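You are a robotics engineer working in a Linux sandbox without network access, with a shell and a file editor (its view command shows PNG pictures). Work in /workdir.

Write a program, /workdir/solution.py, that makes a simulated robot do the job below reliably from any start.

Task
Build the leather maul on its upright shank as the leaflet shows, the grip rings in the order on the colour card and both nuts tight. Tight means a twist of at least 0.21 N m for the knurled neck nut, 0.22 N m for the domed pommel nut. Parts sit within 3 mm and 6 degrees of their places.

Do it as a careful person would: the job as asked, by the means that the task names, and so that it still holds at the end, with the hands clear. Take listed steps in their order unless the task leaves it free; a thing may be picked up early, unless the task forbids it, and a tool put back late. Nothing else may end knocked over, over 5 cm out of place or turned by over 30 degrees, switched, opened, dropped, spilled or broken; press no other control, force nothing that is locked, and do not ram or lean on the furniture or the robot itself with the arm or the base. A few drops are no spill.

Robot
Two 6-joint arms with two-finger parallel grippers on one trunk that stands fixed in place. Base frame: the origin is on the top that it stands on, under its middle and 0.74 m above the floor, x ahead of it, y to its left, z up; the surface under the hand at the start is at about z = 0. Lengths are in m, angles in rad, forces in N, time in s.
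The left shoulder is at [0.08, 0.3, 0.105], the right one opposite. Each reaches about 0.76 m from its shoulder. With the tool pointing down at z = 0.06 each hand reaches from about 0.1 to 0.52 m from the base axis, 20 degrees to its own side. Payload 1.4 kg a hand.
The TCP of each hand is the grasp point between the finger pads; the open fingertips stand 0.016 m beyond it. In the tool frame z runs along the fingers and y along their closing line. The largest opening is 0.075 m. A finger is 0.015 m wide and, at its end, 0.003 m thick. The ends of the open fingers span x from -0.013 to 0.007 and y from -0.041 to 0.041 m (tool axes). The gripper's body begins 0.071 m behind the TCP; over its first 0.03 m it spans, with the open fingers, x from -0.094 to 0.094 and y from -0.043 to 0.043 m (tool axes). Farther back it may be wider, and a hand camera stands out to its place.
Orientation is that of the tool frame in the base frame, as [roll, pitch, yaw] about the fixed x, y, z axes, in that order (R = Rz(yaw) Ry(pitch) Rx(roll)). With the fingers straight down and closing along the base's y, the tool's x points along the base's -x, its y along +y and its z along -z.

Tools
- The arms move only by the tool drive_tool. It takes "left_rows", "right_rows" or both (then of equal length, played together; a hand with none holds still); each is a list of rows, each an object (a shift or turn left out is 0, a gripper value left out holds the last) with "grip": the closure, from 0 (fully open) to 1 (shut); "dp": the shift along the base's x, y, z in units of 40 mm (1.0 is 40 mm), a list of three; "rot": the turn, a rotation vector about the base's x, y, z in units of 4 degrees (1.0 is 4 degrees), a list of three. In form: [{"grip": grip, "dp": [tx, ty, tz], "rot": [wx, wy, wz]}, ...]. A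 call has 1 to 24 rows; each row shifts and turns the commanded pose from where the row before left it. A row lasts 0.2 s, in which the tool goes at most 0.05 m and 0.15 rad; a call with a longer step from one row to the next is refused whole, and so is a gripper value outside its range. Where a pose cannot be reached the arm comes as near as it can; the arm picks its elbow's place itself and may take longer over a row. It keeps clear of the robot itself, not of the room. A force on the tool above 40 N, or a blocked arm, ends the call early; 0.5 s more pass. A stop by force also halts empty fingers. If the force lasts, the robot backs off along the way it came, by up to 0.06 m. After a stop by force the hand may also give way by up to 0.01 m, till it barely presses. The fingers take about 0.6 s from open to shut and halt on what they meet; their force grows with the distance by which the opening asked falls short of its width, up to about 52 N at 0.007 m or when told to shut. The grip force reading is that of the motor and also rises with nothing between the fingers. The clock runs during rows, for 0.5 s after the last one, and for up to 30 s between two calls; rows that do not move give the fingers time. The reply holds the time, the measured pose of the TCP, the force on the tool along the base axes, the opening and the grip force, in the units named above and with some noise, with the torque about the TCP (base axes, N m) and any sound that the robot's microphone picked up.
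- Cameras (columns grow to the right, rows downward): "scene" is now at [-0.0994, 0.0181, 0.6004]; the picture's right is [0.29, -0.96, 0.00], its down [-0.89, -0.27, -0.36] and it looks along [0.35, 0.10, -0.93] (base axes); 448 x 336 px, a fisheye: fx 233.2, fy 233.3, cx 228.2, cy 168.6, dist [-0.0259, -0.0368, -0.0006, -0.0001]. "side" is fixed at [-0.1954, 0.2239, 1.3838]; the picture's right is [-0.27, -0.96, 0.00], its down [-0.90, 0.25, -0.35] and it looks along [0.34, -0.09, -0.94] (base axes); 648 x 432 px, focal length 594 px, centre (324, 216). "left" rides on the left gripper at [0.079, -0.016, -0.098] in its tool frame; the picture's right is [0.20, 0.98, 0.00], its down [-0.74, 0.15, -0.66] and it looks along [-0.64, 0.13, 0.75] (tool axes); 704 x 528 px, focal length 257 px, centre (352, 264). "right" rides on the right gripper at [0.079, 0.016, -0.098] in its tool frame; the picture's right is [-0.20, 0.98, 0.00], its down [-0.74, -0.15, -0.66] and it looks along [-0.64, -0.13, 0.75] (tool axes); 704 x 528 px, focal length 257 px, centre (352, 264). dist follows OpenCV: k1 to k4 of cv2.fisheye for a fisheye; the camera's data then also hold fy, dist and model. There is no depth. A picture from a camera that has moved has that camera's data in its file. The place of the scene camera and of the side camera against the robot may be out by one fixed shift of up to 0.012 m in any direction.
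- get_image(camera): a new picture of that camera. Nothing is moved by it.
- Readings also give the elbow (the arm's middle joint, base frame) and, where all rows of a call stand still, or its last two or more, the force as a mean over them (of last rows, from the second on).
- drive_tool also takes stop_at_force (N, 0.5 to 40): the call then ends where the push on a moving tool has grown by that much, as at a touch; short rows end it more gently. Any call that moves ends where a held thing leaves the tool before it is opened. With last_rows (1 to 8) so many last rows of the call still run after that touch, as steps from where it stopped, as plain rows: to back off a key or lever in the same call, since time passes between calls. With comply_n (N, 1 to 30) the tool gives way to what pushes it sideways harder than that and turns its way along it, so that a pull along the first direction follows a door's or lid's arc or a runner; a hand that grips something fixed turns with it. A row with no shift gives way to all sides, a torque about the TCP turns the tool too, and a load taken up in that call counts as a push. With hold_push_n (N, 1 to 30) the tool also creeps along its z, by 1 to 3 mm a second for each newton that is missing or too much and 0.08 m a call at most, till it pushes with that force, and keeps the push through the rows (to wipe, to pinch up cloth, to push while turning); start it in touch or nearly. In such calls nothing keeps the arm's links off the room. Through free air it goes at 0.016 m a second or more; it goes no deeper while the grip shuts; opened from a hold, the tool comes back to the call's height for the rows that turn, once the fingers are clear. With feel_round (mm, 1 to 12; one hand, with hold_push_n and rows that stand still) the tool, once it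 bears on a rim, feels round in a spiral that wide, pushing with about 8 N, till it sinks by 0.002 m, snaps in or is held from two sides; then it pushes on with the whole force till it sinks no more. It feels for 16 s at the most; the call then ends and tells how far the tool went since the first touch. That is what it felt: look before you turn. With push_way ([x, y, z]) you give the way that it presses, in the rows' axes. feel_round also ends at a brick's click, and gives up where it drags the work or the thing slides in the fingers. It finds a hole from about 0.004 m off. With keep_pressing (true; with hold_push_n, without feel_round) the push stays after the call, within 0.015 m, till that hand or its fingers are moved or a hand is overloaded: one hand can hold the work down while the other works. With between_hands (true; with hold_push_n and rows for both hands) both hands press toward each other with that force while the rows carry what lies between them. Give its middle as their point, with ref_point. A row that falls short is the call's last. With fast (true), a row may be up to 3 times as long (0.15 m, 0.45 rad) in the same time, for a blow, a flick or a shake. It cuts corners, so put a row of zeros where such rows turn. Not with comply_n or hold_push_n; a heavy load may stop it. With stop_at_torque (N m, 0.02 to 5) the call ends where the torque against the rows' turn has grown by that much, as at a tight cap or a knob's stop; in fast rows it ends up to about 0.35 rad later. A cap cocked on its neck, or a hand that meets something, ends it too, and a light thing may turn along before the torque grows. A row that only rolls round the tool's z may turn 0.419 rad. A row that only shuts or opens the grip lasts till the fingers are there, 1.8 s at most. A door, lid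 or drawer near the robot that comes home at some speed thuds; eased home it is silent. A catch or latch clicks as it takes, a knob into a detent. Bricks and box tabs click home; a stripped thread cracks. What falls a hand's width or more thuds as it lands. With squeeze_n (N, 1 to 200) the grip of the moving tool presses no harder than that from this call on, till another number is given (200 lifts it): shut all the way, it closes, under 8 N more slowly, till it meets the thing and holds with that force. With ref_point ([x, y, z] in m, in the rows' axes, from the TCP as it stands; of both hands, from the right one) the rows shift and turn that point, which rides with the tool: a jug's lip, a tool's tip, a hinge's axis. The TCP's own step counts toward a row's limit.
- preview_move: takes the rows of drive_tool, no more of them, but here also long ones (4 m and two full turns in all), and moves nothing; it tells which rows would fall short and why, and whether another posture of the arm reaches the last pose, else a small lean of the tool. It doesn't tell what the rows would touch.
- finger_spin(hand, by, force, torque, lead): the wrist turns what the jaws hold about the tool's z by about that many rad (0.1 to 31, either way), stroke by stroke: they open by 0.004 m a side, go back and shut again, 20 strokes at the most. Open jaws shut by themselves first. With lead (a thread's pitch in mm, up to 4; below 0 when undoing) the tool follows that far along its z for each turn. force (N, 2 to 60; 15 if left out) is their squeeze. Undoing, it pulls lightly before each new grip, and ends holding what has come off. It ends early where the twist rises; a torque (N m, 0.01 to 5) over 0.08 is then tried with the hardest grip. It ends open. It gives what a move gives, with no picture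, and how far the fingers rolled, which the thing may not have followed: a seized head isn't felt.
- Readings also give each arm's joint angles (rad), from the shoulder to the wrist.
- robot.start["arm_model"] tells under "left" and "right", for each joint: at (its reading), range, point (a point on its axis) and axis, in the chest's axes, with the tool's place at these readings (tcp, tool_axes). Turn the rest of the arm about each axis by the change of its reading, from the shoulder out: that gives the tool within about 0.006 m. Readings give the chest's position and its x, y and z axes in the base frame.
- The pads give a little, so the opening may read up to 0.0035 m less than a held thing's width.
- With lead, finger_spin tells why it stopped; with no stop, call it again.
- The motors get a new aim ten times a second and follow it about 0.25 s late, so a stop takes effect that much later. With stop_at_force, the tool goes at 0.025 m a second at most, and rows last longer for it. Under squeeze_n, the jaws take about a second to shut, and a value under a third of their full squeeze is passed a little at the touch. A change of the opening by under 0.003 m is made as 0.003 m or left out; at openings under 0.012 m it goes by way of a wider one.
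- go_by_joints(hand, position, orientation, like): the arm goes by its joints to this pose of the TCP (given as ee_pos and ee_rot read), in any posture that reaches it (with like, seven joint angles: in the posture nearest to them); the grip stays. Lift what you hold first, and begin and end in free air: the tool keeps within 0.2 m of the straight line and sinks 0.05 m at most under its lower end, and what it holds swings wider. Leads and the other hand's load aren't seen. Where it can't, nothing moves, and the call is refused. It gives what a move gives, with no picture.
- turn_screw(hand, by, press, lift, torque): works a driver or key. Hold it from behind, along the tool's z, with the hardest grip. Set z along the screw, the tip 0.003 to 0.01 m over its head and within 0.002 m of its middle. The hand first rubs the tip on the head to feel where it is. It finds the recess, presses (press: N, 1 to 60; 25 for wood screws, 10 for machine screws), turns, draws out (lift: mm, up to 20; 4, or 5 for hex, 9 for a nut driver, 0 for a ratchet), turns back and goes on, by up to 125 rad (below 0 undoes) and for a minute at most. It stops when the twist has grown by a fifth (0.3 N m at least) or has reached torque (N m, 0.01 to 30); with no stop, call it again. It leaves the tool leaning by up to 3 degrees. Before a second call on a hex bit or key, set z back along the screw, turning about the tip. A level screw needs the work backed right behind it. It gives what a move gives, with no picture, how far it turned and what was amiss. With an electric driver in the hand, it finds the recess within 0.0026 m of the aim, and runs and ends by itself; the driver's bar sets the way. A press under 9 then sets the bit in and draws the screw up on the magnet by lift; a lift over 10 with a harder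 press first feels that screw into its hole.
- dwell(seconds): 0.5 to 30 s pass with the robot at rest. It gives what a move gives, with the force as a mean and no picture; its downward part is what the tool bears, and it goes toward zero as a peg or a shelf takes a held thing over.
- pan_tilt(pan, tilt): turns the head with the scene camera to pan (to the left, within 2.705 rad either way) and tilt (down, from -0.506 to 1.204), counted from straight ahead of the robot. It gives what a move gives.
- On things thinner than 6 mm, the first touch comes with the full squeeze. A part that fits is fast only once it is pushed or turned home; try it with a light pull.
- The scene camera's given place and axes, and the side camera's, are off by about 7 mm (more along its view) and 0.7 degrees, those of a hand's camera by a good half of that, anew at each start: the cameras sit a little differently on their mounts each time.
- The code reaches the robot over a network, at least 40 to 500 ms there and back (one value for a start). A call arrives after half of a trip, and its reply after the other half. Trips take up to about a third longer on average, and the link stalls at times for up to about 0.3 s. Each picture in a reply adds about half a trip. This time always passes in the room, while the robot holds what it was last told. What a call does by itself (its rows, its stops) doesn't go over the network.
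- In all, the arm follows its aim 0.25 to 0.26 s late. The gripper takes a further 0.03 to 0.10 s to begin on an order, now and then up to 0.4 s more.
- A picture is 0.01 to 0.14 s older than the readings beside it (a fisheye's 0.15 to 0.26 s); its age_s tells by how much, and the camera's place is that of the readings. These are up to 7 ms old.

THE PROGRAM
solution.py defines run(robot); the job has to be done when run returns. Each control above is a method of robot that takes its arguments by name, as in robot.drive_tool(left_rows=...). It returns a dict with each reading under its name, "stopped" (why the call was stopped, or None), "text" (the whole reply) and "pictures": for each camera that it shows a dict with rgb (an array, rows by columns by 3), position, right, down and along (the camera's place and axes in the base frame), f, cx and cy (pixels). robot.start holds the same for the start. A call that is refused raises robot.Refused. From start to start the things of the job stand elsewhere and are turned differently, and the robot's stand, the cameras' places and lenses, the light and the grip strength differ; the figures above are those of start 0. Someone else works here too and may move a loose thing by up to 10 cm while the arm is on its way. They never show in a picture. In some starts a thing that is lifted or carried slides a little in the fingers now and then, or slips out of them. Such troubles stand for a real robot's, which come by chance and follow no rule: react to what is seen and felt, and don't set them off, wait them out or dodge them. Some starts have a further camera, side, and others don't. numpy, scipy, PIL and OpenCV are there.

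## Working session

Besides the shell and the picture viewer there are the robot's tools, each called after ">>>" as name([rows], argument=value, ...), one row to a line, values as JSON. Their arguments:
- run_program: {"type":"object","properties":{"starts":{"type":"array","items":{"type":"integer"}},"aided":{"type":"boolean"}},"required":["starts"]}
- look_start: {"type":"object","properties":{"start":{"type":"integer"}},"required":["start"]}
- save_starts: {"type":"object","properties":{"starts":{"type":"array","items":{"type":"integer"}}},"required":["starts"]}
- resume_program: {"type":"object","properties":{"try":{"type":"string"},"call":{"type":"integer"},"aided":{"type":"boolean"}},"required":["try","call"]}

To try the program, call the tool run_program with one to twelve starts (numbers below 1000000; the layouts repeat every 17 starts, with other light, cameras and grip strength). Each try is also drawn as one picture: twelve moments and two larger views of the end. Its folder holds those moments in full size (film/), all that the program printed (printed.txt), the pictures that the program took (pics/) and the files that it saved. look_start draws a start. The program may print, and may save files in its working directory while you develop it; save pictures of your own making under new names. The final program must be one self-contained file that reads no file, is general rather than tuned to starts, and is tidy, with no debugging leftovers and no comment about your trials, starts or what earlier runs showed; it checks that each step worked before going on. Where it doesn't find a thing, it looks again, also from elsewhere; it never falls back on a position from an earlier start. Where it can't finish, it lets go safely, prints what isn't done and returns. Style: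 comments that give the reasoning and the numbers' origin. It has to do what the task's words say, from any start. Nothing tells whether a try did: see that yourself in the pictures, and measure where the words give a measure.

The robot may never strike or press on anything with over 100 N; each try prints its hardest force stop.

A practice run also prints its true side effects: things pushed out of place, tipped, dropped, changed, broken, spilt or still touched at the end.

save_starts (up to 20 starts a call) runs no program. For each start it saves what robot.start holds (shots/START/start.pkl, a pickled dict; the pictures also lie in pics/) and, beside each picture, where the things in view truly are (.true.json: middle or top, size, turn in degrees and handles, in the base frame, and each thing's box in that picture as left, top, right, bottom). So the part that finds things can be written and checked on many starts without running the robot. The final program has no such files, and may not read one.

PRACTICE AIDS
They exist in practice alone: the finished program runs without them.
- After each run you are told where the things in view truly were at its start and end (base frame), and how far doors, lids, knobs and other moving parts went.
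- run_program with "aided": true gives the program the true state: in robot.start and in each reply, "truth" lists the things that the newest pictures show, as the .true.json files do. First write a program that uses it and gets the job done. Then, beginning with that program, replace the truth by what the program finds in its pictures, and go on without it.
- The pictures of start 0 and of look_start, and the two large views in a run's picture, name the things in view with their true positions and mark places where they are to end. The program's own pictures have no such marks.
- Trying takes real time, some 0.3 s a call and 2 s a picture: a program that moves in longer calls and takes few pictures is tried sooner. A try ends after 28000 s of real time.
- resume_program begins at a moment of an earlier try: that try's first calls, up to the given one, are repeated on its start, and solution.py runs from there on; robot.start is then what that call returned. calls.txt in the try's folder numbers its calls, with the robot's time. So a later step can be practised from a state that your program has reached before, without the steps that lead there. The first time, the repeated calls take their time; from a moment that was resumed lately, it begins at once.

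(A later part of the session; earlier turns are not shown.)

>>> run_program(starts=[284,286,287,289,290,291,292,293,294,295,296,297])

```text
start 284: the program ran to its end; ended at 1494 s after 842 calls; force stops 0; side effects: none; picture: runs/065_start284/film.png
truly, at the start (base frame, m): maul head middle [0.377, 0.168, 0.03], turned 76.0 degrees; wide brass washer middle [0.263, 0.327, 0.004], turned -28.0 degrees; leather grip ring middle [0.138, -0.323, 0.005], turned 166.0 degrees; leather grip ring middle [0.258, 0.092, 0.005], turned -47.0 degrees; leather grip ring middle [0.15, -0.083, 0.005], turned -26.0 degrees; leather grip ring middle [0.348, -0.114, 0.005], turned -39.0 degrees; leather grip ring middle [0.465, 0.166, 0.005], turned -109.0 degrees; leather grip ring middle [0.533, 0.093, 0.005], turned -179.0 degrees; leather grip ring middle [0.14, 0.195, 0.005], turned -62.0 degrees; leather grip ring middle [0.384, -0.206, 0.005], turned 47.0 degrees; leather grip ring middle [0.425, 0.072, 0.005], turned 155.0 degrees; small brass washer middle [0.281, -0.128, 0.004], turned 41.0 degrees; knurled neck nut middle [0.208, 0.15, 0.007], turned -16.0 degrees; domed pommel nut middle [0.181, 0.069, 0.011], turned -71.0 degrees; leaflet middle [0.578, -0.242, 0.133], turned -88.0 degrees; colour card middle [0.612, 0.227, 0.068], turned -87.0 degrees
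truly, at the end (base frame, m): maul head middle [0.33, 0.01, 0.05], turned 50.0 degrees; wide brass washer middle [0.329, 0.01, 0.084], turned -91.0 degrees; leather grip ring middle [0.33, 0.01, 0.157], turned 62.0 degrees; leather grip ring middle [0.33, 0.011, 0.117], turned -48.0 degrees; leather grip ring middle [0.33, 0.01, 0.127], turned 4.0 degrees; leather grip ring middle [0.33, 0.011, 0.107], turned -25.0 degrees; leather grip ring middle [0.33, 0.01, 0.147], turned -139.0 degrees; leather grip ring middle [0.33, 0.01, 0.137], turned 142.0 degrees; leather grip ring middle [0.33, 0.01, 0.167], turned -151.0 degrees; leather grip ring middle [0.33, 0.011, 0.177], turned 78.0 degrees; leather grip ring middle [0.33, 0.01, 0.187], turned 138.0 degrees; small brass washer middle [0.33, 0.01, 0.195], turned 53.0 degrees; knurled neck nut middle [0.33, 0.01, 0.095], turned -58.0 degrees; domed pommel nut middle [0.33, 0.01, 0.21], turned -111.0 degrees; maul shank middle [0.33, 0.01, 0.11], turned -91.0 degrees; leaflet middle [0.578, -0.242, 0.133], turned -88.0 degrees

start 286: the program ran to its end; ended at 1579 s after 883 calls; force stops 0; side effects: none; picture: runs/065_start286/film.png
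truly, at the start (base frame, m): maul head middle [0.334, 0.575, 0.03], turned -81.0 degrees; wide brass washer middle [0.137, 0.498, 0.004], turned -81.0 degrees; leather grip ring middle [0.275, 0.111, 0.005], turned 138.0 degrees; leather grip ring middle [0.194, 0.195, 0.005], turned 104.0 degrees; leather grip ring middle [0.234, 0.021, 0.005], turned -177.0 degrees; leather grip ring middle [0.426, 0.491, 0.005], turned 120.0 degrees; leather grip ring middle [0.285, 0.319, 0.005], turned -43.0 degrees; leather grip ring middle [0.435, 0.334, 0.005], turned 91.0 degrees; leather grip ring middle [0.413, 0.122, 0.005], turned -151.0 degrees; leather grip ring middle [0.265, -0.039, 0.005], turned -40.0 degrees; leather grip ring middle [0.513, 0.249, 0.005], turned -86.0 degrees; small brass washer middle [0.371, -0.005, 0.004], turned 151.0 degrees; knurled neck nut middle [0.145, 0.046, 0.007], turned -118.0 degrees; domed pommel nut middle [0.35, 0.06, 0.011], turned 166.0 degrees; maul shank middle [0.33, 0.21, 0.11], turned -90.0 degrees; colour card middle [0.622, 0.416, 0.068], turned -102.0 degrees
truly, at the end (base frame, m): maul head middle [0.331, 0.21, 0.05], turned -139.0 degrees; wide brass washer middle [0.33, 0.21, 0.084], turned -174.0 degrees; leather grip ring middle [0.33, 0.21, 0.157], turned 88.0 degrees; leather grip ring middle [0.33, 0.21, 0.177], turned 78.0 degrees; leather grip ring middle [0.33, 0.21, 0.167], turned -142.0 degrees; leather grip ring middle [0.33, 0.21, 0.107], turned 72.0 degrees; leather grip ring middle [0.33, 0.21, 0.147], turned -98.0 degrees; leather grip ring middle [0.33, 0.21, 0.137], turned 64.0 degrees; leather grip ring middle [0.33, 0.209, 0.127], turned -167.0 degrees; leather grip ring middle [0.33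, 0.21, 0.117], turned -1.0 degrees; leather grip ring middle [0.33, 0.21, 0.187], turned -96.0 degrees; small brass washer middle [0.33, 0.21, 0.195], turned 171.0 degrees; knurled neck nut middle [0.33, 0.21, 0.095], turned -97.0 degrees; domed pommel nut middle [0.33, 0.21, 0.21], turned 159.0 degrees

start 287: the program ran to its end; ended at 1849 s after 928 calls; force stops 0; side effects: none; picture: runs/065_start287/film.png
truly, at the start (base frame, m): maul head middle [0.231, 0.21, 0.03], turned 108.0 degrees; wide brass washer middle [0.464, 0.119, 0.004], turned -30.0 degrees; leather grip ring middle [0.167, -0.007, 0.005], turned 128.0 degrees; leather grip ring middle [0.44, -0.037, 0.005], turned 5.0 degrees; leather grip ring middle [0.246, -0.262, 0.005], turned -122.0 degrees; leather grip ring middle [0.387, 0.157, 0.005], turned -128.0 degrees; leather grip ring middle [0.373, 0.313, 0.005], turned 167.0 degrees; leather grip ring middle [0.224, -0.093, 0.005], turned -162.0 degrees; leather grip ring middle [0.219, 0.095, 0.005], turned -29.0 degrees; leather grip ring middle [0.302, -0.102, 0.005], turned 98.0 degrees; leather grip ring middle [0.39, -0.125, 0.005], turned -160.0 degrees; small brass washer middle [0.356, -0.225, 0.004], turned -47.0 degrees; knurled neck nut middle [0.311, -0.165, 0.007], turned -178.0 degrees; domed pommel nut middle [0.251, -0.182, 0.011], turned -158.0 degrees; colour card middle [0.579, 0.253, 0.068], turned -85.0 degrees; leaflet middle [0.599, -0.24, 0.133], turned -90.0 degrees
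truly, at the end (base frame, m): maul head middle [0.33, 0.01, 0.05], turned 83.0 degrees; wide brass washer middle [0.33, 0.01, 0.084], turned -12.0 degrees; leather grip ring middle [0.33, 0.01, 0.157], turned 127.0 degrees; leather grip ring middle [0.33, 0.01, 0.177], turned 15.0 degrees; leather grip ring middle [0.33, 0.01, 0.167], turned -104.0 degrees; leather grip ring middle [0.33, 0.01, 0.137], turned -155.0 degrees; leather grip ring middle [0.33, 0.01, 0.147], turned 114.0 degrees; leather grip ring middle [0.33, 0.01, 0.107], turned 173.0 degrees; leather grip ring middle [0.33, 0.01, 0.127], turned -14.0 degrees; leather grip ring middle [0.33, 0.01, 0.117], turned 106.0 degrees; leather grip ring middle [0.33, 0.01, 0.187], turned -177.0 degrees; small brass washer middle [0.33, 0.01, 0.195], turned -19.0 degrees; knurled neck nut middle [0.33, 0.01, 0.095], turned -168.0 degrees; domed pommel nut middle [0.33, 0.01, 0.21], turned 164.0 degrees; maul shank middle [0.33, 0.01, 0.11], turned -91.0 degrees; leaflet middle [0.599, -0.24, 0.133], turned -90.0 degrees
Trying again: the right arm was stopped (stopped in row 4 (right hand): the held thing left the tool; the commanded pose is now the measured one).
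Trying again: the left arm was stopped (stopped in row 6 (left hand): the held thing left the tool; the commanded pose is now the measured one).

start 289: the program ran to its end; ended at 1543 s after 878 calls; force stops 0; side effects: none; picture: runs/065_start289/film.png
truly, at the start (base frame, m): maul head middle [0.38, 0.026, 0.03], turned 109.0 degrees; wide brass washer middle [0.238, 0.388, 0.004], turned 100.0 degrees; leather grip ring middle [0.274, -0.277, 0.005], turned 88.0 degrees; leather grip ring middle [0.303, 0.229, 0.005], turned -41.0 degrees; leather grip ring middle [0.251, -0.084, 0.005], turned 87.0 degrees; leather grip ring middle [0.48, 0.016, 0.005], turned 152.0 degrees; leather grip ring middle [0.252, 0.16, 0.005], turned 106.0 degrees; leather grip ring middle [0.024, -0.145, 0.005], turned 115.0 degrees; leather grip ring middle [0.133, 0.181, 0.005], turned 146.0 degrees; leather grip ring middle [0.248, -0.142, 0.005], turned -154.0 degrees; leather grip ring middle [0.375, 0.152, 0.005], turned -72.0 degrees; small brass washer middle [0.141, -0.277, 0.004], turned -141.0 degrees; knurled neck nut middle [0.275, -0.212, 0.007], turned -41.0 degrees; domed pommel nut middle [0.154, 0.087, 0.011], turned 161.0 degrees; colour card middle [0.473, 0.358, 0.068], turned -107.0 degrees; leaflet middle [0.521, -0.262, 0.133], turned -91.0 degrees
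truly, at the end (base frame, m): maul head middle [0.28, 0.061, 0.05], turned 92.0 degrees; wide brass washer middle [0.28, 0.061, 0.084], turned -98.0 degrees; leather grip ring middle [0.28, 0.06, 0.107], turned 160.0 degrees; leather grip ring middle [0.28, 0.06, 0.177], turned -76.0 degrees; leather grip ring middle [0.28, 0.06, 0.127], turned 94.0 degrees; leather grip ring middle [0.28, 0.06, 0.137], turned 165.0 degrees; leather grip ring middle [0.279, 0.06, 0.147], turned 120.0 degrees; leather grip ring middle [0.279, 0.06, 0.157], turned 136.0 degrees; leather grip ring middle [0.279, 0.06, 0.167], turned 123.0 degrees; leather grip ring middle [0.28, 0.06, 0.117], turned -157.0 degrees; leather grip ring middle [0.279, 0.06, 0.187], turned -99.0 degrees; small brass washer middle [0.279, 0.06, 0.195], turned -49.0 degrees; knurled neck nut middle [0.28, 0.06, 0.095], turned -41.0 degrees; domed pommel nut middle [0.28, 0.06, 0.21], turned 119.0 degrees; colour card middle [0.473, 0.358, 0.068], turned -107.0 degrees; maul shank middle [0.28, 0.06, 0.11], turned -91.0 degrees
Trying again: the left arm was stopped (stopped in row 4 (left hand): the held thing left the tool; the commanded pose is now the measured one).

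start 290: the program ran to its end; ended at 1628 s after 882 calls; force stops 0; side effects: none; picture: runs/065_start290/film.png
truly, at the start (base frame, m): maul head middle [0.104, -0.107, 0.03], turned -146.0 degrees; wide brass washer middle [0.224, -0.103, 0.004], turned 180.0 degrees; leather grip ring middle [0.361, -0.323, 0.005], turned 68.0 degrees; leather grip ring middle [0.391, 0.062, 0.005], turned 27.0 degrees; leather grip ring middle [0.326, -0.191, 0.005], turned -138.0 degrees; leather grip ring middle [0.235, 0.266, 0.005], turned -165.0 degrees; leather grip ring middle [0.195, 0.028, 0.005], turned 8.0 degrees; leather grip ring middle [0.335, -0.254, 0.005], turned -127.0 degrees; leather grip ring middle [0.222, 0.201, 0.005], turned 150.0 degrees; leather grip ring middle [0.352, -0.089, 0.005], turned -88.0 degrees; leather grip ring middle [0.358, 0.133, 0.005], turned 156.0 degrees; small brass washer middle [0.368, -0.034, 0.004], turned 54.0 degrees; knurled neck nut middle [0.253, -0.369, 0.007], turned 105.0 degrees; domed pommel nut middle [0.291, -0.115, 0.011], turned -105.0 degrees; colour card middle [0.416, 0.291, 0.068], turned -53.0 degrees; leaflet middle [0.536, -0.234, 0.133], turned -91.0 degrees
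truly, at the end (base frame, m): maul head middle [0.28, 0.011, 0.05], turned -136.0 degrees; wide brass washer middle [0.28, 0.01, 0.084], turned -156.0 degrees; leather grip ring middle [0.28, 0.01, 0.107], turned 128.0 degrees; leather grip ring middle [0.28, 0.01, 0.117], turned 8.0 degrees; leather grip ring middle [0.28, 0.01, 0.167], turned -109.0 degrees; leather grip ring middle [0.28, 0.01, 0.157], turned -161.0 degrees; leather grip ring middle [0.28, 0.01, 0.147], turned -18.0 degrees; leather grip ring middle [0.28, 0.01, 0.137], turned -111.0 degrees; leather grip ring middle [0.28, 0.01, 0.127], turned 132.0 degrees; leather grip ring middle [0.28, 0.01, 0.177], turned -94.0 degrees; leather grip ring middle [0.28, 0.01, 0.187], turned 129.0 degrees; small brass washer middle [0.28, 0.01, 0.195], turned -20.0 degrees; knurled neck nut middle [0.28, 0.01, 0.095], turned -171.0 degrees; domed pommel nut middle [0.28, 0.01, 0.21], turned -114.0 degrees; colour card middle [0.416, 0.291, 0.068], turned -53.0 degrees; leaflet middle [0.536, -0.234, 0.133], turned -91.0 degrees

start 291: the program ran to its end; ended at 1532 s after 895 calls; force stops 0; side effects: none; picture: runs/065_start291/film.png
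truly, at the start (base frame, m): maul head middle [0.239, 0.142, 0.03], turned 40.0 degrees; wide brass washer middle [0.166, 0.026, 0.004], turned -8.0 degrees; leather grip ring middle [0.232, -0.024, 0.005], turned 77.0 degrees; leather grip ring middle [0.133, 0.24, 0.005], turned 98.0 degrees; leather grip ring middle [0.191, -0.181, 0.005], turned 82.0 degrees; leather grip ring middle [0.331, 0.36, 0.005], turned 130.0 degrees; leather grip ring middle [0.249, 0.231, 0.005], turned 44.0 degrees; leather grip ring middle [0.306, -0.204, 0.005], turned -89.0 degrees; leather grip ring middle [0.34, -0.13, 0.005], turned -31.0 degrees; leather grip ring middle [0.401, -0.038, 0.005], turned 154.0 degrees; leather grip ring middle [0.472, 0.051, 0.005], turned 124.0 degrees; small brass washer middle [0.395, -0.321, 0.004], turned 101.0 degrees; knurled neck nut middle [0.137, -0.085, 0.007], turned -55.0 degrees; domed pommel nut middle [0.417, -0.109, 0.011], turned -25.0 degrees; colour card middle [0.539, 0.269, 0.068], turned -107.0 degrees; leaflet middle [0.586, -0.221, 0.133], turned -90.0 degrees
truly, at the end (base frame, m): maul head middle [0.33, 0.01, 0.05], turned 20.0 degrees; wide brass washer middle [0.33, 0.01, 0.084], turned 86.0 degrees; leather grip ring middle [0.33, 0.01, 0.107], turned 66.0 degrees; leather grip ring middle [0.33, 0.01, 0.177], turned -67.0 degrees; leather grip ring middle [0.33, 0.01, 0.167], turned 142.0 degrees; leather grip ring middle [0.33, 0.01, 0.137], turned 68.0 degrees; leather grip ring middle [0.33, 0.01, 0.147], turned 19.0 degrees; leather grip ring middle [0.33, 0.01, 0.157], turned -76.0 degrees; leather grip ring middle [0.33, 0.01, 0.127], turned -23.0 degrees; leather grip ring middle [0.33, 0.01,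 0.117], turned 107.0 degrees; leather grip ring middle [0.33, 0.01, 0.187], turned 105.0 degrees; small brass washer middle [0.33, 0.01, 0.195], turned 153.0 degrees; knurled neck nut middle [0.33, 0.01, 0.095], turned -39.0 degrees; domed pommel nut middle [0.33, 0.01, 0.21], turned -27.0 degrees; colour card middle [0.539, 0.269, 0.068], turned -107.0 degrees; maul shank middle [0.33, 0.01, 0.11], turned -91.0 degrees

start 292: the program ran to its end; ended at 1619 s after 895 calls; force stops 0; side effects: none; picture: runs/065_start292/film.png
truly, at the start (base frame, m): maul head middle [0.437, 0.109, 0.03], turned -86.0 degrees; wide brass washer middle [0.434, 0.273, 0.004], turned 121.0 degrees; leather grip ring middle [0.345, -0.192, 0.005], turned -80.0 degrees; leather grip ring middle [0.219, 0.285, 0.005], turned -69.0 degrees; leather grip ring middle [0.336, -0.126, 0.005], turned -22.0 degrees; leather grip ring middle [0.229, -0.048, 0.005], turned -139.0 degrees; leather grip ring middle [0.331, 0.337, 0.005], turned 38.0 degrees; leather grip ring middle [0.101, -0.133, 0.005], turned -145.0 degrees; leather grip ring middle [0.496, 0.04, 0.005], turned 71.0 degrees; leather grip ring middle [0.418, -0.286, 0.005], turned -34.0 degrees; leather grip ring middle [0.196, 0.063, 0.005], turned 82.0 degrees; small brass washer middle [0.241, 0.007, 0.004], turned 3.0 degrees; knurled neck nut middle [0.164, -0.143, 0.007], turned -163.0 degrees; domed pommel nut middle [0.439, -0.199, 0.011], turned 19.0 degrees; leaflet middle [0.599, -0.24, 0.133], turned -90.0 degrees; colour card middle [0.603, 0.175, 0.068], turned -85.0 degrees
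truly, at the end (base frame, m): maul head middle [0.33, 0.011, 0.05], turned -107.0 degrees; wide brass washer middle [0.33, 0.011, 0.084], turned 129.0 degrees; leather grip ring middle [0.33, 0.009, 0.107], turned -68.0 degrees; leather grip ring middle [0.33, 0.01, 0.177], turned -170.0 degrees; leather grip ring middle [0.33, 0.01, 0.127], turned -16.0 degrees; leather grip ring middle [0.33, 0.01, 0.137], turned -117.0 degrees; leather grip ring middle [0.33, 0.01, 0.147], turned -19.0 degrees; leather grip ring middle [0.33, 0.009, 0.157], turned -105.0 degrees; leather grip ring middle [0.33, 0.01, 0.167], turned 50.0 degrees; leather grip ring middle [0.33, 0.01, 0.117], turned 16.0 degrees; leather grip ring middle [0.33, 0.01, 0.187], turned 84.0 degrees; small brass washer middle [0.33, 0.01, 0.195], turned -34.0 degrees; knurled neck nut middle [0.33, 0.01, 0.095], turned -103.0 degrees; domed pommel nut middle [0.33, 0.01, 0.21], turned 25.0 degrees; maul shank middle [0.33, 0.01, 0.11], turned -91.0 degrees

start 293: the program ran to its end; ended at 1361 s after 826 calls; force stops 0; side effects: none; picture: runs/065_start293/film.png
truly, at the start (base frame, m): maul head middle [0.201, 0.102, 0.03], turned -121.0 degrees; wide brass washer middle [0.267, 0.332, 0.004], turned -169.0 degrees; leather grip ring middle [0.37, 0.066, 0.005], turned 16.0 degrees; leather grip ring middle [0.266, 0.397, 0.005], turned -3.0 degrees; leather grip ring middle [0.443, -0.019, 0.005], turned -35.0 degrees; leather grip ring middle [0.381, 0.327, 0.005], turned 155.0 degrees; leather grip ring middle [0.421, 0.477, 0.005], turned 155.0 degrees; leather grip ring middle [0.216, -0.026, 0.005], turned -69.0 degrees; leather grip ring middle [0.452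, 0.143, 0.005], turned -148.0 degrees; leather grip ring middle [0.313, -0.002, 0.005], turned 76.0 degrees; leather grip ring middle [0.255, 0.475, 0.005], turned -47.0 degrees; small brass washer middle [0.438, -0.076, 0.004], turned -174.0 degrees; knurled neck nut middle [0.285, 0.088, 0.007], turned 94.0 degrees; domed pommel nut middle [0.144, -0.049, 0.011], turned -96.0 degrees; maul shank middle [0.33, 0.21, 0.11], turned -90.0 degrees; colour card middle [0.606, 0.422, 0.068], turned -92.0 degrees
truly, at the end (base frame, m): maul head middle [0.33, 0.21, 0.05], turned -44.0 degrees; wide brass washer middle [0.33, 0.211, 0.084], turned 133.0 degrees; leather grip ring middle [0.33, 0.211, 0.137], turned 32.0 degrees; leather grip ring middle [0.33, 0.211, 0.177], turned -72.0 degrees; leather grip ring middle [0.33, 0.211, 0.127], turned -3.0 degrees; leather grip ring middle [0.33, 0.211, 0.157], turned 127.0 degrees; leather grip ring middle [0.33, 0.211, 0.147], turned 100.0 degrees; leather grip ring middle [0.33, 0.21, 0.107], turned -18.0 degrees; leather grip ring middle [0.33, 0.211, 0.167], turned -176.0 degrees; leather grip ring middle [0.33, 0.21, 0.117], turned 112.0 degrees; leather grip ring middle [0.33, 0.211, 0.187], turned -112.0 degrees; small brass washer middle [0.33, 0.211, 0.195], turned -150.0 degrees; knurled neck nut middle [0.33, 0.21, 0.095], turned 107.0 degrees; domed pommel nut middle [0.33, 0.21, 0.21], turned -66.0 degrees; maul shank middle [0.33, 0.21, 0.11], turned -91.0 degrees

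start 294: the program ran to its end; ended at 2658 s after 1322 calls; force stops 0; side effects: none; picture: runs/065_start294/film.png
truly, at the start (base frame, m): maul head middle [0.294, 0.128, 0.03], turned -82.0 degrees; wide brass washer middle [0.128, 0.069, 0.004], turned 164.0 degrees; leather grip ring middle [0.152, -0.152, 0.005], turned -142.0 degrees; leather grip ring middle [0.268, 0.417, 0.005], turned -33.0 degrees; leather grip ring middle [0.274, -0.249, 0.005], turned -50.0 degrees; leather grip ring middle [0.442, 0.256, 0.005], turned 35.0 degrees; leather grip ring middle [0.27, 0.274, 0.005], turned -180.0 degrees; leather grip ring middle [0.236, 0.008, 0.005], turned 116.0 degrees; leather grip ring middle [0.34, 0.237, 0.005], turned -122.0 degrees; leather grip ring middle [0.153, -0.086, 0.005], turned 150.0 degrees; leather grip ring middle [0.181, 0.163, 0.005], turned -40.0 degrees; small brass washer middle [0.352, -0.085, 0.004], turned 10.0 degrees; knurled neck nut middle [0.408, -0.046, 0.007], turned -16.0 degrees; domed pommel nut middle [0.283, -0.128, 0.011], turned 178.0 degrees; leaflet middle [0.558, -0.312, 0.133], turned -92.0 degrees; colour card middle [0.575, 0.171, 0.068], turned -74.0 degrees
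truly, at the end (base frame, m): maul head middle [0.33, 0.009, 0.05], turned -127.0 degrees; wide brass washer middle [0.33, 0.01, 0.084], turned 114.0 degrees; leather grip ring middle [0.33, 0.01, 0.107], turned -111.0 degrees; leather grip ring middle [0.33, 0.01, 0.177], turned -125.0 degrees; leather grip ring middle [0.331, 0.01, 0.127], turned -31.0 degrees; leather grip ring middle [0.33, 0.01, 0.157], turned -2.0 degrees; leather grip ring middle [0.33, 0.01, 0.147], turned 111.0 degrees; leather grip ring middle [0.33, 0.011, 0.137], turned 121.0 degrees; leather grip ring middle [0.33, 0.01, 0.167], turned -158.0 degrees; leather grip ring middle [0.33, 0.01, 0.117], turned 178.0 degrees; leather grip ring middle [0.33, 0.01, 0.187], turned -70.0 degrees; small brass washer middle [0.33, 0.011, 0.195], turned -17.0 degrees; knurled neck nut middle [0.33, 0.01, 0.095], turned -31.0 degrees; domed pommel nut middle [0.33, 0.01, 0.21], turned 171.0 degrees; leaflet middle [0.558, -0.312, 0.133], turned -92.0 degrees; maul shank middle [0.33, 0.01, 0.11], turned -91.0 degrees
Trying again: the right arm was stopped (stopped in row 9 (right hand): the held thing left the tool; the commanded pose is now the measured one).
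Trying again: the left arm was stopped (stopped in row 4 (left hand): the held thing left the tool; the commanded pose is now the measured one).
Trying again: the right arm was stopped (stopped in row 4 (right hand): the held thing left the tool; the commanded pose is now the measured one).
Trying again: the ring is no longer where it was.

start 295: the program ran to its end; ended at 1729 s after 994 calls; force stops 0; side effects: none; picture: runs/065_start295/film.png
truly, at the start (base frame, m): maul head middle [0.162, 0.064, 0.03], turned 75.0 degrees; wide brass washer middle [0.395, 0.264, 0.004], turned 158.0 degrees; leather grip ring middle [0.323, -0.263, 0.005], turned -38.0 degrees; leather grip ring middle [0.397, 0.137, 0.005], turned -122.0 degrees; leather grip ring middle [0.114, -0.009, 0.005], turned 37.0 degrees; leather grip ring middle [0.214, -0.024, 0.005], turned 87.0 degrees; leather grip ring middle [0.35, 0.344, 0.005], turned 14.0 degrees; leather grip ring middle [0.337, -0.329, 0.005], turned 51.0 degrees; leather grip ring middle [0.418, -0.055, 0.005], turned 92.0 degrees; leather grip ring middle [0.327, -0.173, 0.005], turned -138.0 degrees; leather grip ring middle [0.318, 0.139, 0.005], turned 140.0 degrees; small brass washer middle [0.233, -0.269, 0.004], turned 4.0 degrees; knurled neck nut middle [0.248, -0.081, 0.007], turned -115.0 degrees; domed pommel nut middle [0.06, -0.112, 0.011], turned -163.0 degrees; colour card middle [0.516, 0.211, 0.068], turned -87.0 degrees; leaflet middle [0.599, -0.24, 0.133], turned -90.0 degrees
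truly, at the end (base frame, m): maul head middle [0.33, 0.009, 0.05], turned 52.0 degrees; wide brass washer middle [0.33, 0.01, 0.084], turned -143.0 degrees; leather grip ring middle [0.33, 0.01, 0.137], turned 1.0 degrees; leather grip ring middle [0.33, 0.01, 0.117], turned -144.0 degrees; leather grip ring middle [0.33, 0.01, 0.167], turned -73.0 degrees; leather grip ring middle [0.33, 0.01, 0.107], turned 103.0 degrees; leather grip ring middle [0.33, 0.01, 0.147], turned -44.0 degrees; leather grip ring middle [0.33, 0.01, 0.157], turned 31.0 degrees; leather grip ring middle [0.33, 0.01, 0.127], turned 105.0 degrees; leather grip ring middle [0.33, 0.01, 0.177], turned -128.0 degrees; leather grip ring middle [0.33, 0.01, 0.187], turned 122.0 degrees; small brass washer middle [0.33, 0.011, 0.195], turned 64.0 degrees; knurled neck nut middle [0.33, 0.01, 0.095], turned -107.0 degrees; domed pommel nut middle [0.33, 0.01, 0.21], turned 151.0 degrees; colour card middle [0.516, 0.211, 0.068], turned -87.0 degrees; maul shank middle [0.33, 0.01, 0.11], turned -91.0 degrees
Trying again: the right arm was stopped (stopped in row 5 (right hand): the held thing left the tool; the commanded pose is now the measured one).
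Trying again: the ring is no longer where it was.
Trying again: the right arm was stopped (stopped in row 13 (right hand): the held thing left the tool; the commanded pose is now the measured one).

start 296: the program ran to its end; ended at 1718 s after 831 calls; force stops 0; side effects: none; picture: runs/065_start296/film.png
truly, at the start (base frame, m): maul head middle [0.464, 0.027, 0.03], turned 13.0 degrees; wide brass washer middle [0.158, 0.102, 0.004], turned -156.0 degrees; leather grip ring middle [0.387, -0.152, 0.005], turned -38.0 degrees; leather grip ring middle [0.312, 0.249, 0.005], turned -111.0 degrees; leather grip ring middle [0.396, -0.26, 0.005], turned -89.0 degrees; leather grip ring middle [0.539, 0.009, 0.005], turned -180.0 degrees; leather grip ring middle [0.349, 0.362, 0.005], turned 84.0 degrees; leather grip ring middle [0.289, 0.192, 0.005], turned -26.0 degrees; leather grip ring middle [0.379, -0.074, 0.005], turned 47.0 degrees; leather grip ring middle [0.189, -0.16, 0.005], turned 89.0 degrees; leather grip ring middle [0.235, -0.038, 0.005], turned 5.0 degrees; small brass washer middle [0.226, 0.093, 0.004], turned -123.0 degrees; knurled neck nut middle [0.23, -0.289, 0.007], turned -180.0 degrees; domed pommel nut middle [0.116, -0.04, 0.011], turned -104.0 degrees; leaflet middle [0.58, -0.269, 0.133], turned -93.0 degrees; colour card middle [0.61, 0.246, 0.068], turned -87.0 degrees
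truly, at the end (base frame, m): maul head middle [0.33, 0.01, 0.05], turned -1.0 degrees; wide brass washer middle [0.33, 0.01, 0.084], turned -168.0 degrees; leather grip ring middle [0.33, 0.01, 0.137], turned -33.0 degrees; leather grip ring middle [0.33, 0.01, 0.117], turned -148.0 degrees; leather grip ring middle [0.33, 0.01, 0.127], turned -50.0 degrees; leather grip ring middle [0.33, 0.01, 0.157], turned -177.0 degrees; leather grip ring middle [0.33, 0.01, 0.147], turned 23.0 degrees; leather grip ring middle [0.331, 0.01, 0.107], turned -43.0 degrees; leather grip ring middle [0.33, 0.01, 0.167], turned 3.0 degrees; leather grip ring middle [0.33, 0.01, 0.177], turned 115.0 degrees; leather grip ring middle [0.33, 0.01, 0.187], turned -6.0 degrees; small brass washer middle [0.33, 0.01, 0.195], turned -151.0 degrees; knurled neck nut middle [0.33, 0.01, 0.095], turned -106.0 degrees; domed pommel nut middle [0.33, 0.01, 0.21], turned -87.0 degrees; leaflet middle [0.58, -0.269, 0.133], turned -93.0 degrees; maul shank middle [0.33, 0.01, 0.11], turned -91.0 degrees

start 297: the program ran to its end; ended at 1623 s after 875 calls; force stops 0; side effects: none; picture: runs/065_start297/film.png
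truly, at the start (base frame, m): maul head middle [0.347, 0.121, 0.03], turned 58.0 degrees; wide brass washer middle [0.083, -0.099, 0.004], turned 16.0 degrees; leather grip ring middle [0.115, -0.471, 0.005], turned -175.0 degrees; leather grip ring middle [0.203, -0.077, 0.005], turned -100.0 degrees; leather grip ring middle [0.398, -0.526, 0.005], turned -161.0 degrees; leather grip ring middle [0.22, -0.163, 0.005], turned 14.0 degrees; leather grip ring middle [0.458, -0.116, 0.005], turned 98.0 degrees; leather grip ring middle [0.272, -0.322, 0.005], turned 104.0 degrees; leather grip ring middle [0.295, -0.018, 0.005], turned -15.0 degrees; leather grip ring middle [0.343, -0.297, 0.005], turned -129.0 degrees; leather grip ring middle [0.539, -0.137, 0.005], turned 167.0 degrees; small brass washer middle [0.308, -0.521, 0.004], turned -162.0 degrees; knurled neck nut middle [0.456, -0.205, 0.007], turned -53.0 degrees; domed pommel nut middle [0.392, -0.387, 0.011], turned 69.0 degrees; maul shank middle [0.33, -0.19, 0.11], turned -90.0 degrees; colour card middle [0.472, 0.081, 0.068], turned -78.0 degrees
truly, at the end (base frame, m): maul head middle [0.331, -0.19, 0.05], turned 38.0 degrees; wide brass washer middle [0.331, -0.19, 0.084], turned 143.0 degrees; leather grip ring middle [0.33, -0.19, 0.157], turned -4.0 degrees; leather grip ring middle [0.33, -0.19, 0.177], turned -152.0 degrees; leather grip ring middle [0.33, -0.19, 0.127], turned -106.0 degrees; leather grip ring middle [0.33, -0.19, 0.137], turned -41.0 degrees; leather grip ring middle [0.33, -0.19, 0.147], turned 121.0 degrees; leather grip ring middle [0.33, -0.19, 0.107], turned 152.0 degrees; leather grip ring middle [0.33, -0.19, 0.167], turned -45.0 degrees; leather grip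 ring middle [0.33, -0.19, 0.117], turned -144.0 degrees; leather grip ring middle [0.33, -0.19, 0.187], turned 167.0 degrees; small brass washer middle [0.33, -0.19, 0.195], turned -101.0 degrees; knurled neck nut middle [0.33, -0.19, 0.095], turned -85.0 degrees; domed pommel nut middle [0.33, -0.19, 0.21], turned 80.0 degrees; maul shank middle [0.33, -0.19, 0.11], turned -91.0 degrees; colour card middle [0.472, 0.081, 0.068], turned -78.0 degrees
Trying again: the head is no longer where it was.
```

```bash
cd /workdir; cat src/chk.py | head -60
```

```text
# summary of dev runs: python3 chk.py PREFIX
import sys,glob,pickle,re,os,numpy as np
for d in sorted(glob.glob(f'/workdir/runs/{sys.argv[1]}*')):
    if not os.path.exists(d+'/notes.txt'): print(d,'no notes'); continue
    L=open(d+'/notes.txt').read().split('\n')
    print('==',d.split('/')[-1],L[-2][:14])
    for l in L:
        if re.search(r'TROUBLE|caught|straighten|press home|fallen|stray|topple|relay|Traceback|   ! |leant',l): print('  ',l[:int(sys.argv[2]) if len(sys.argv)>2 else 130])
```

View /workdir/runs/065_start294/film.png

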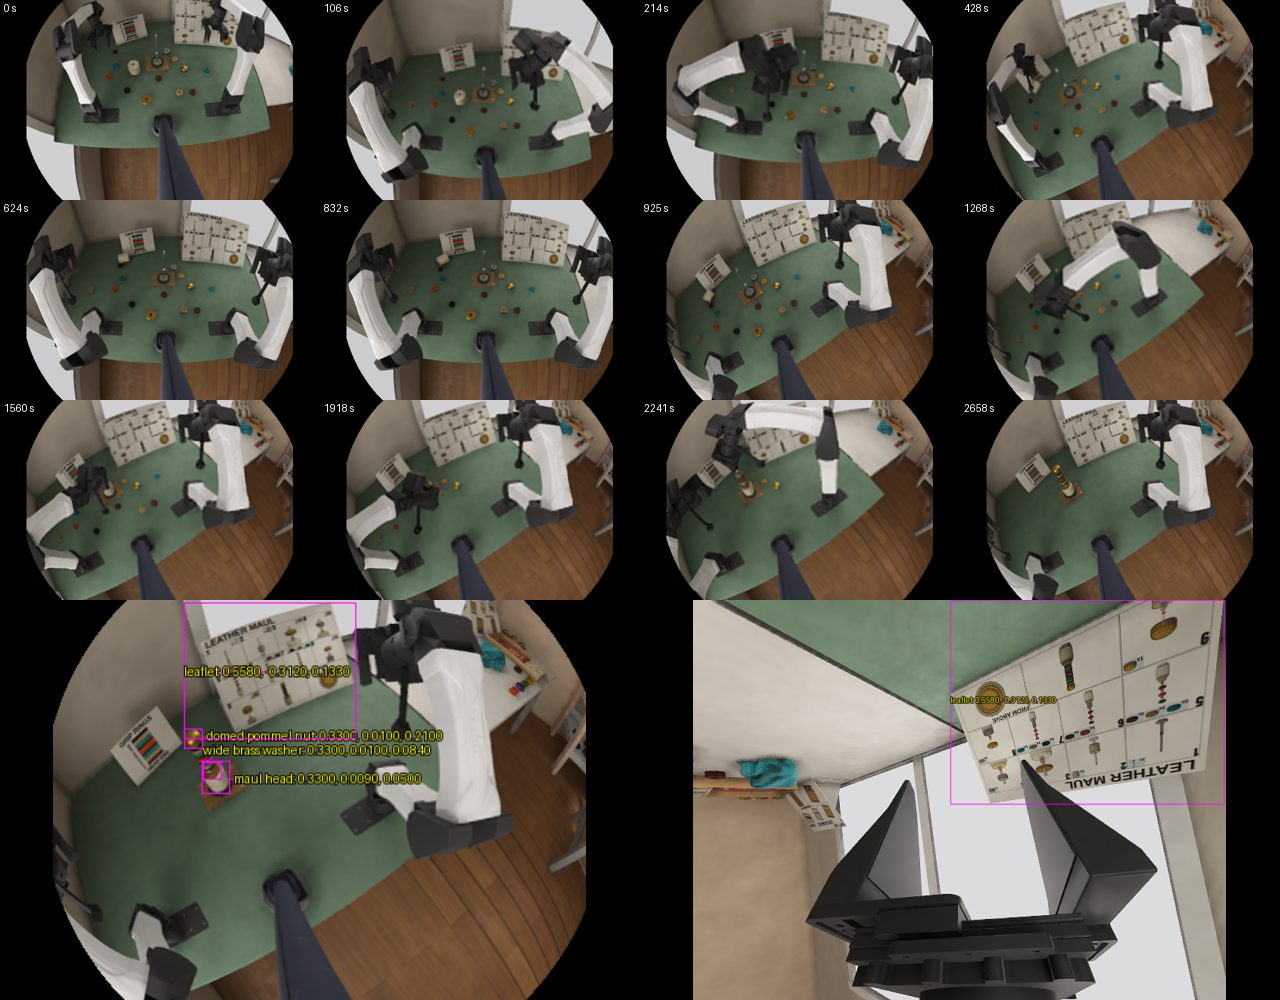

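```bash
cd /workdir/runs/065_start294; ls; ls pics | wc -l; head -5 calls.txt | cut -c1-250; tail -5 calls.txt | cut -c1-250; cat printed.txt
```

```text
calls.txt
film
film.png
pics
printed.txt
solution.py
408
1 1.0 s drive_tool
2 3.4 s drive_tool
3 5.8 s drive_tool
4 6.8 s drive_tool
5 9.2 s drive_tool
1318 2650.9 s drive_tool
1319 2651.3 s get_image
1320 2652.5 s drive_tool
1321 2656.9 s drive_tool
1322 2657.8 s drive_tool
Trying again: the right arm was stopped (stopped in row 9 (right hand): the held thing left the tool; the commanded pose is now the measured one).
Trying again: the left arm was stopped (stopped in row 4 (left hand): the held thing left the tool; the commanded pose is now the measured one).
Trying again: the right arm was stopped (stopped in row 4 (right hand): the held thing left the tool; the commanded pose is now the measured one).
Trying again: the ring is no longer where it was.
```

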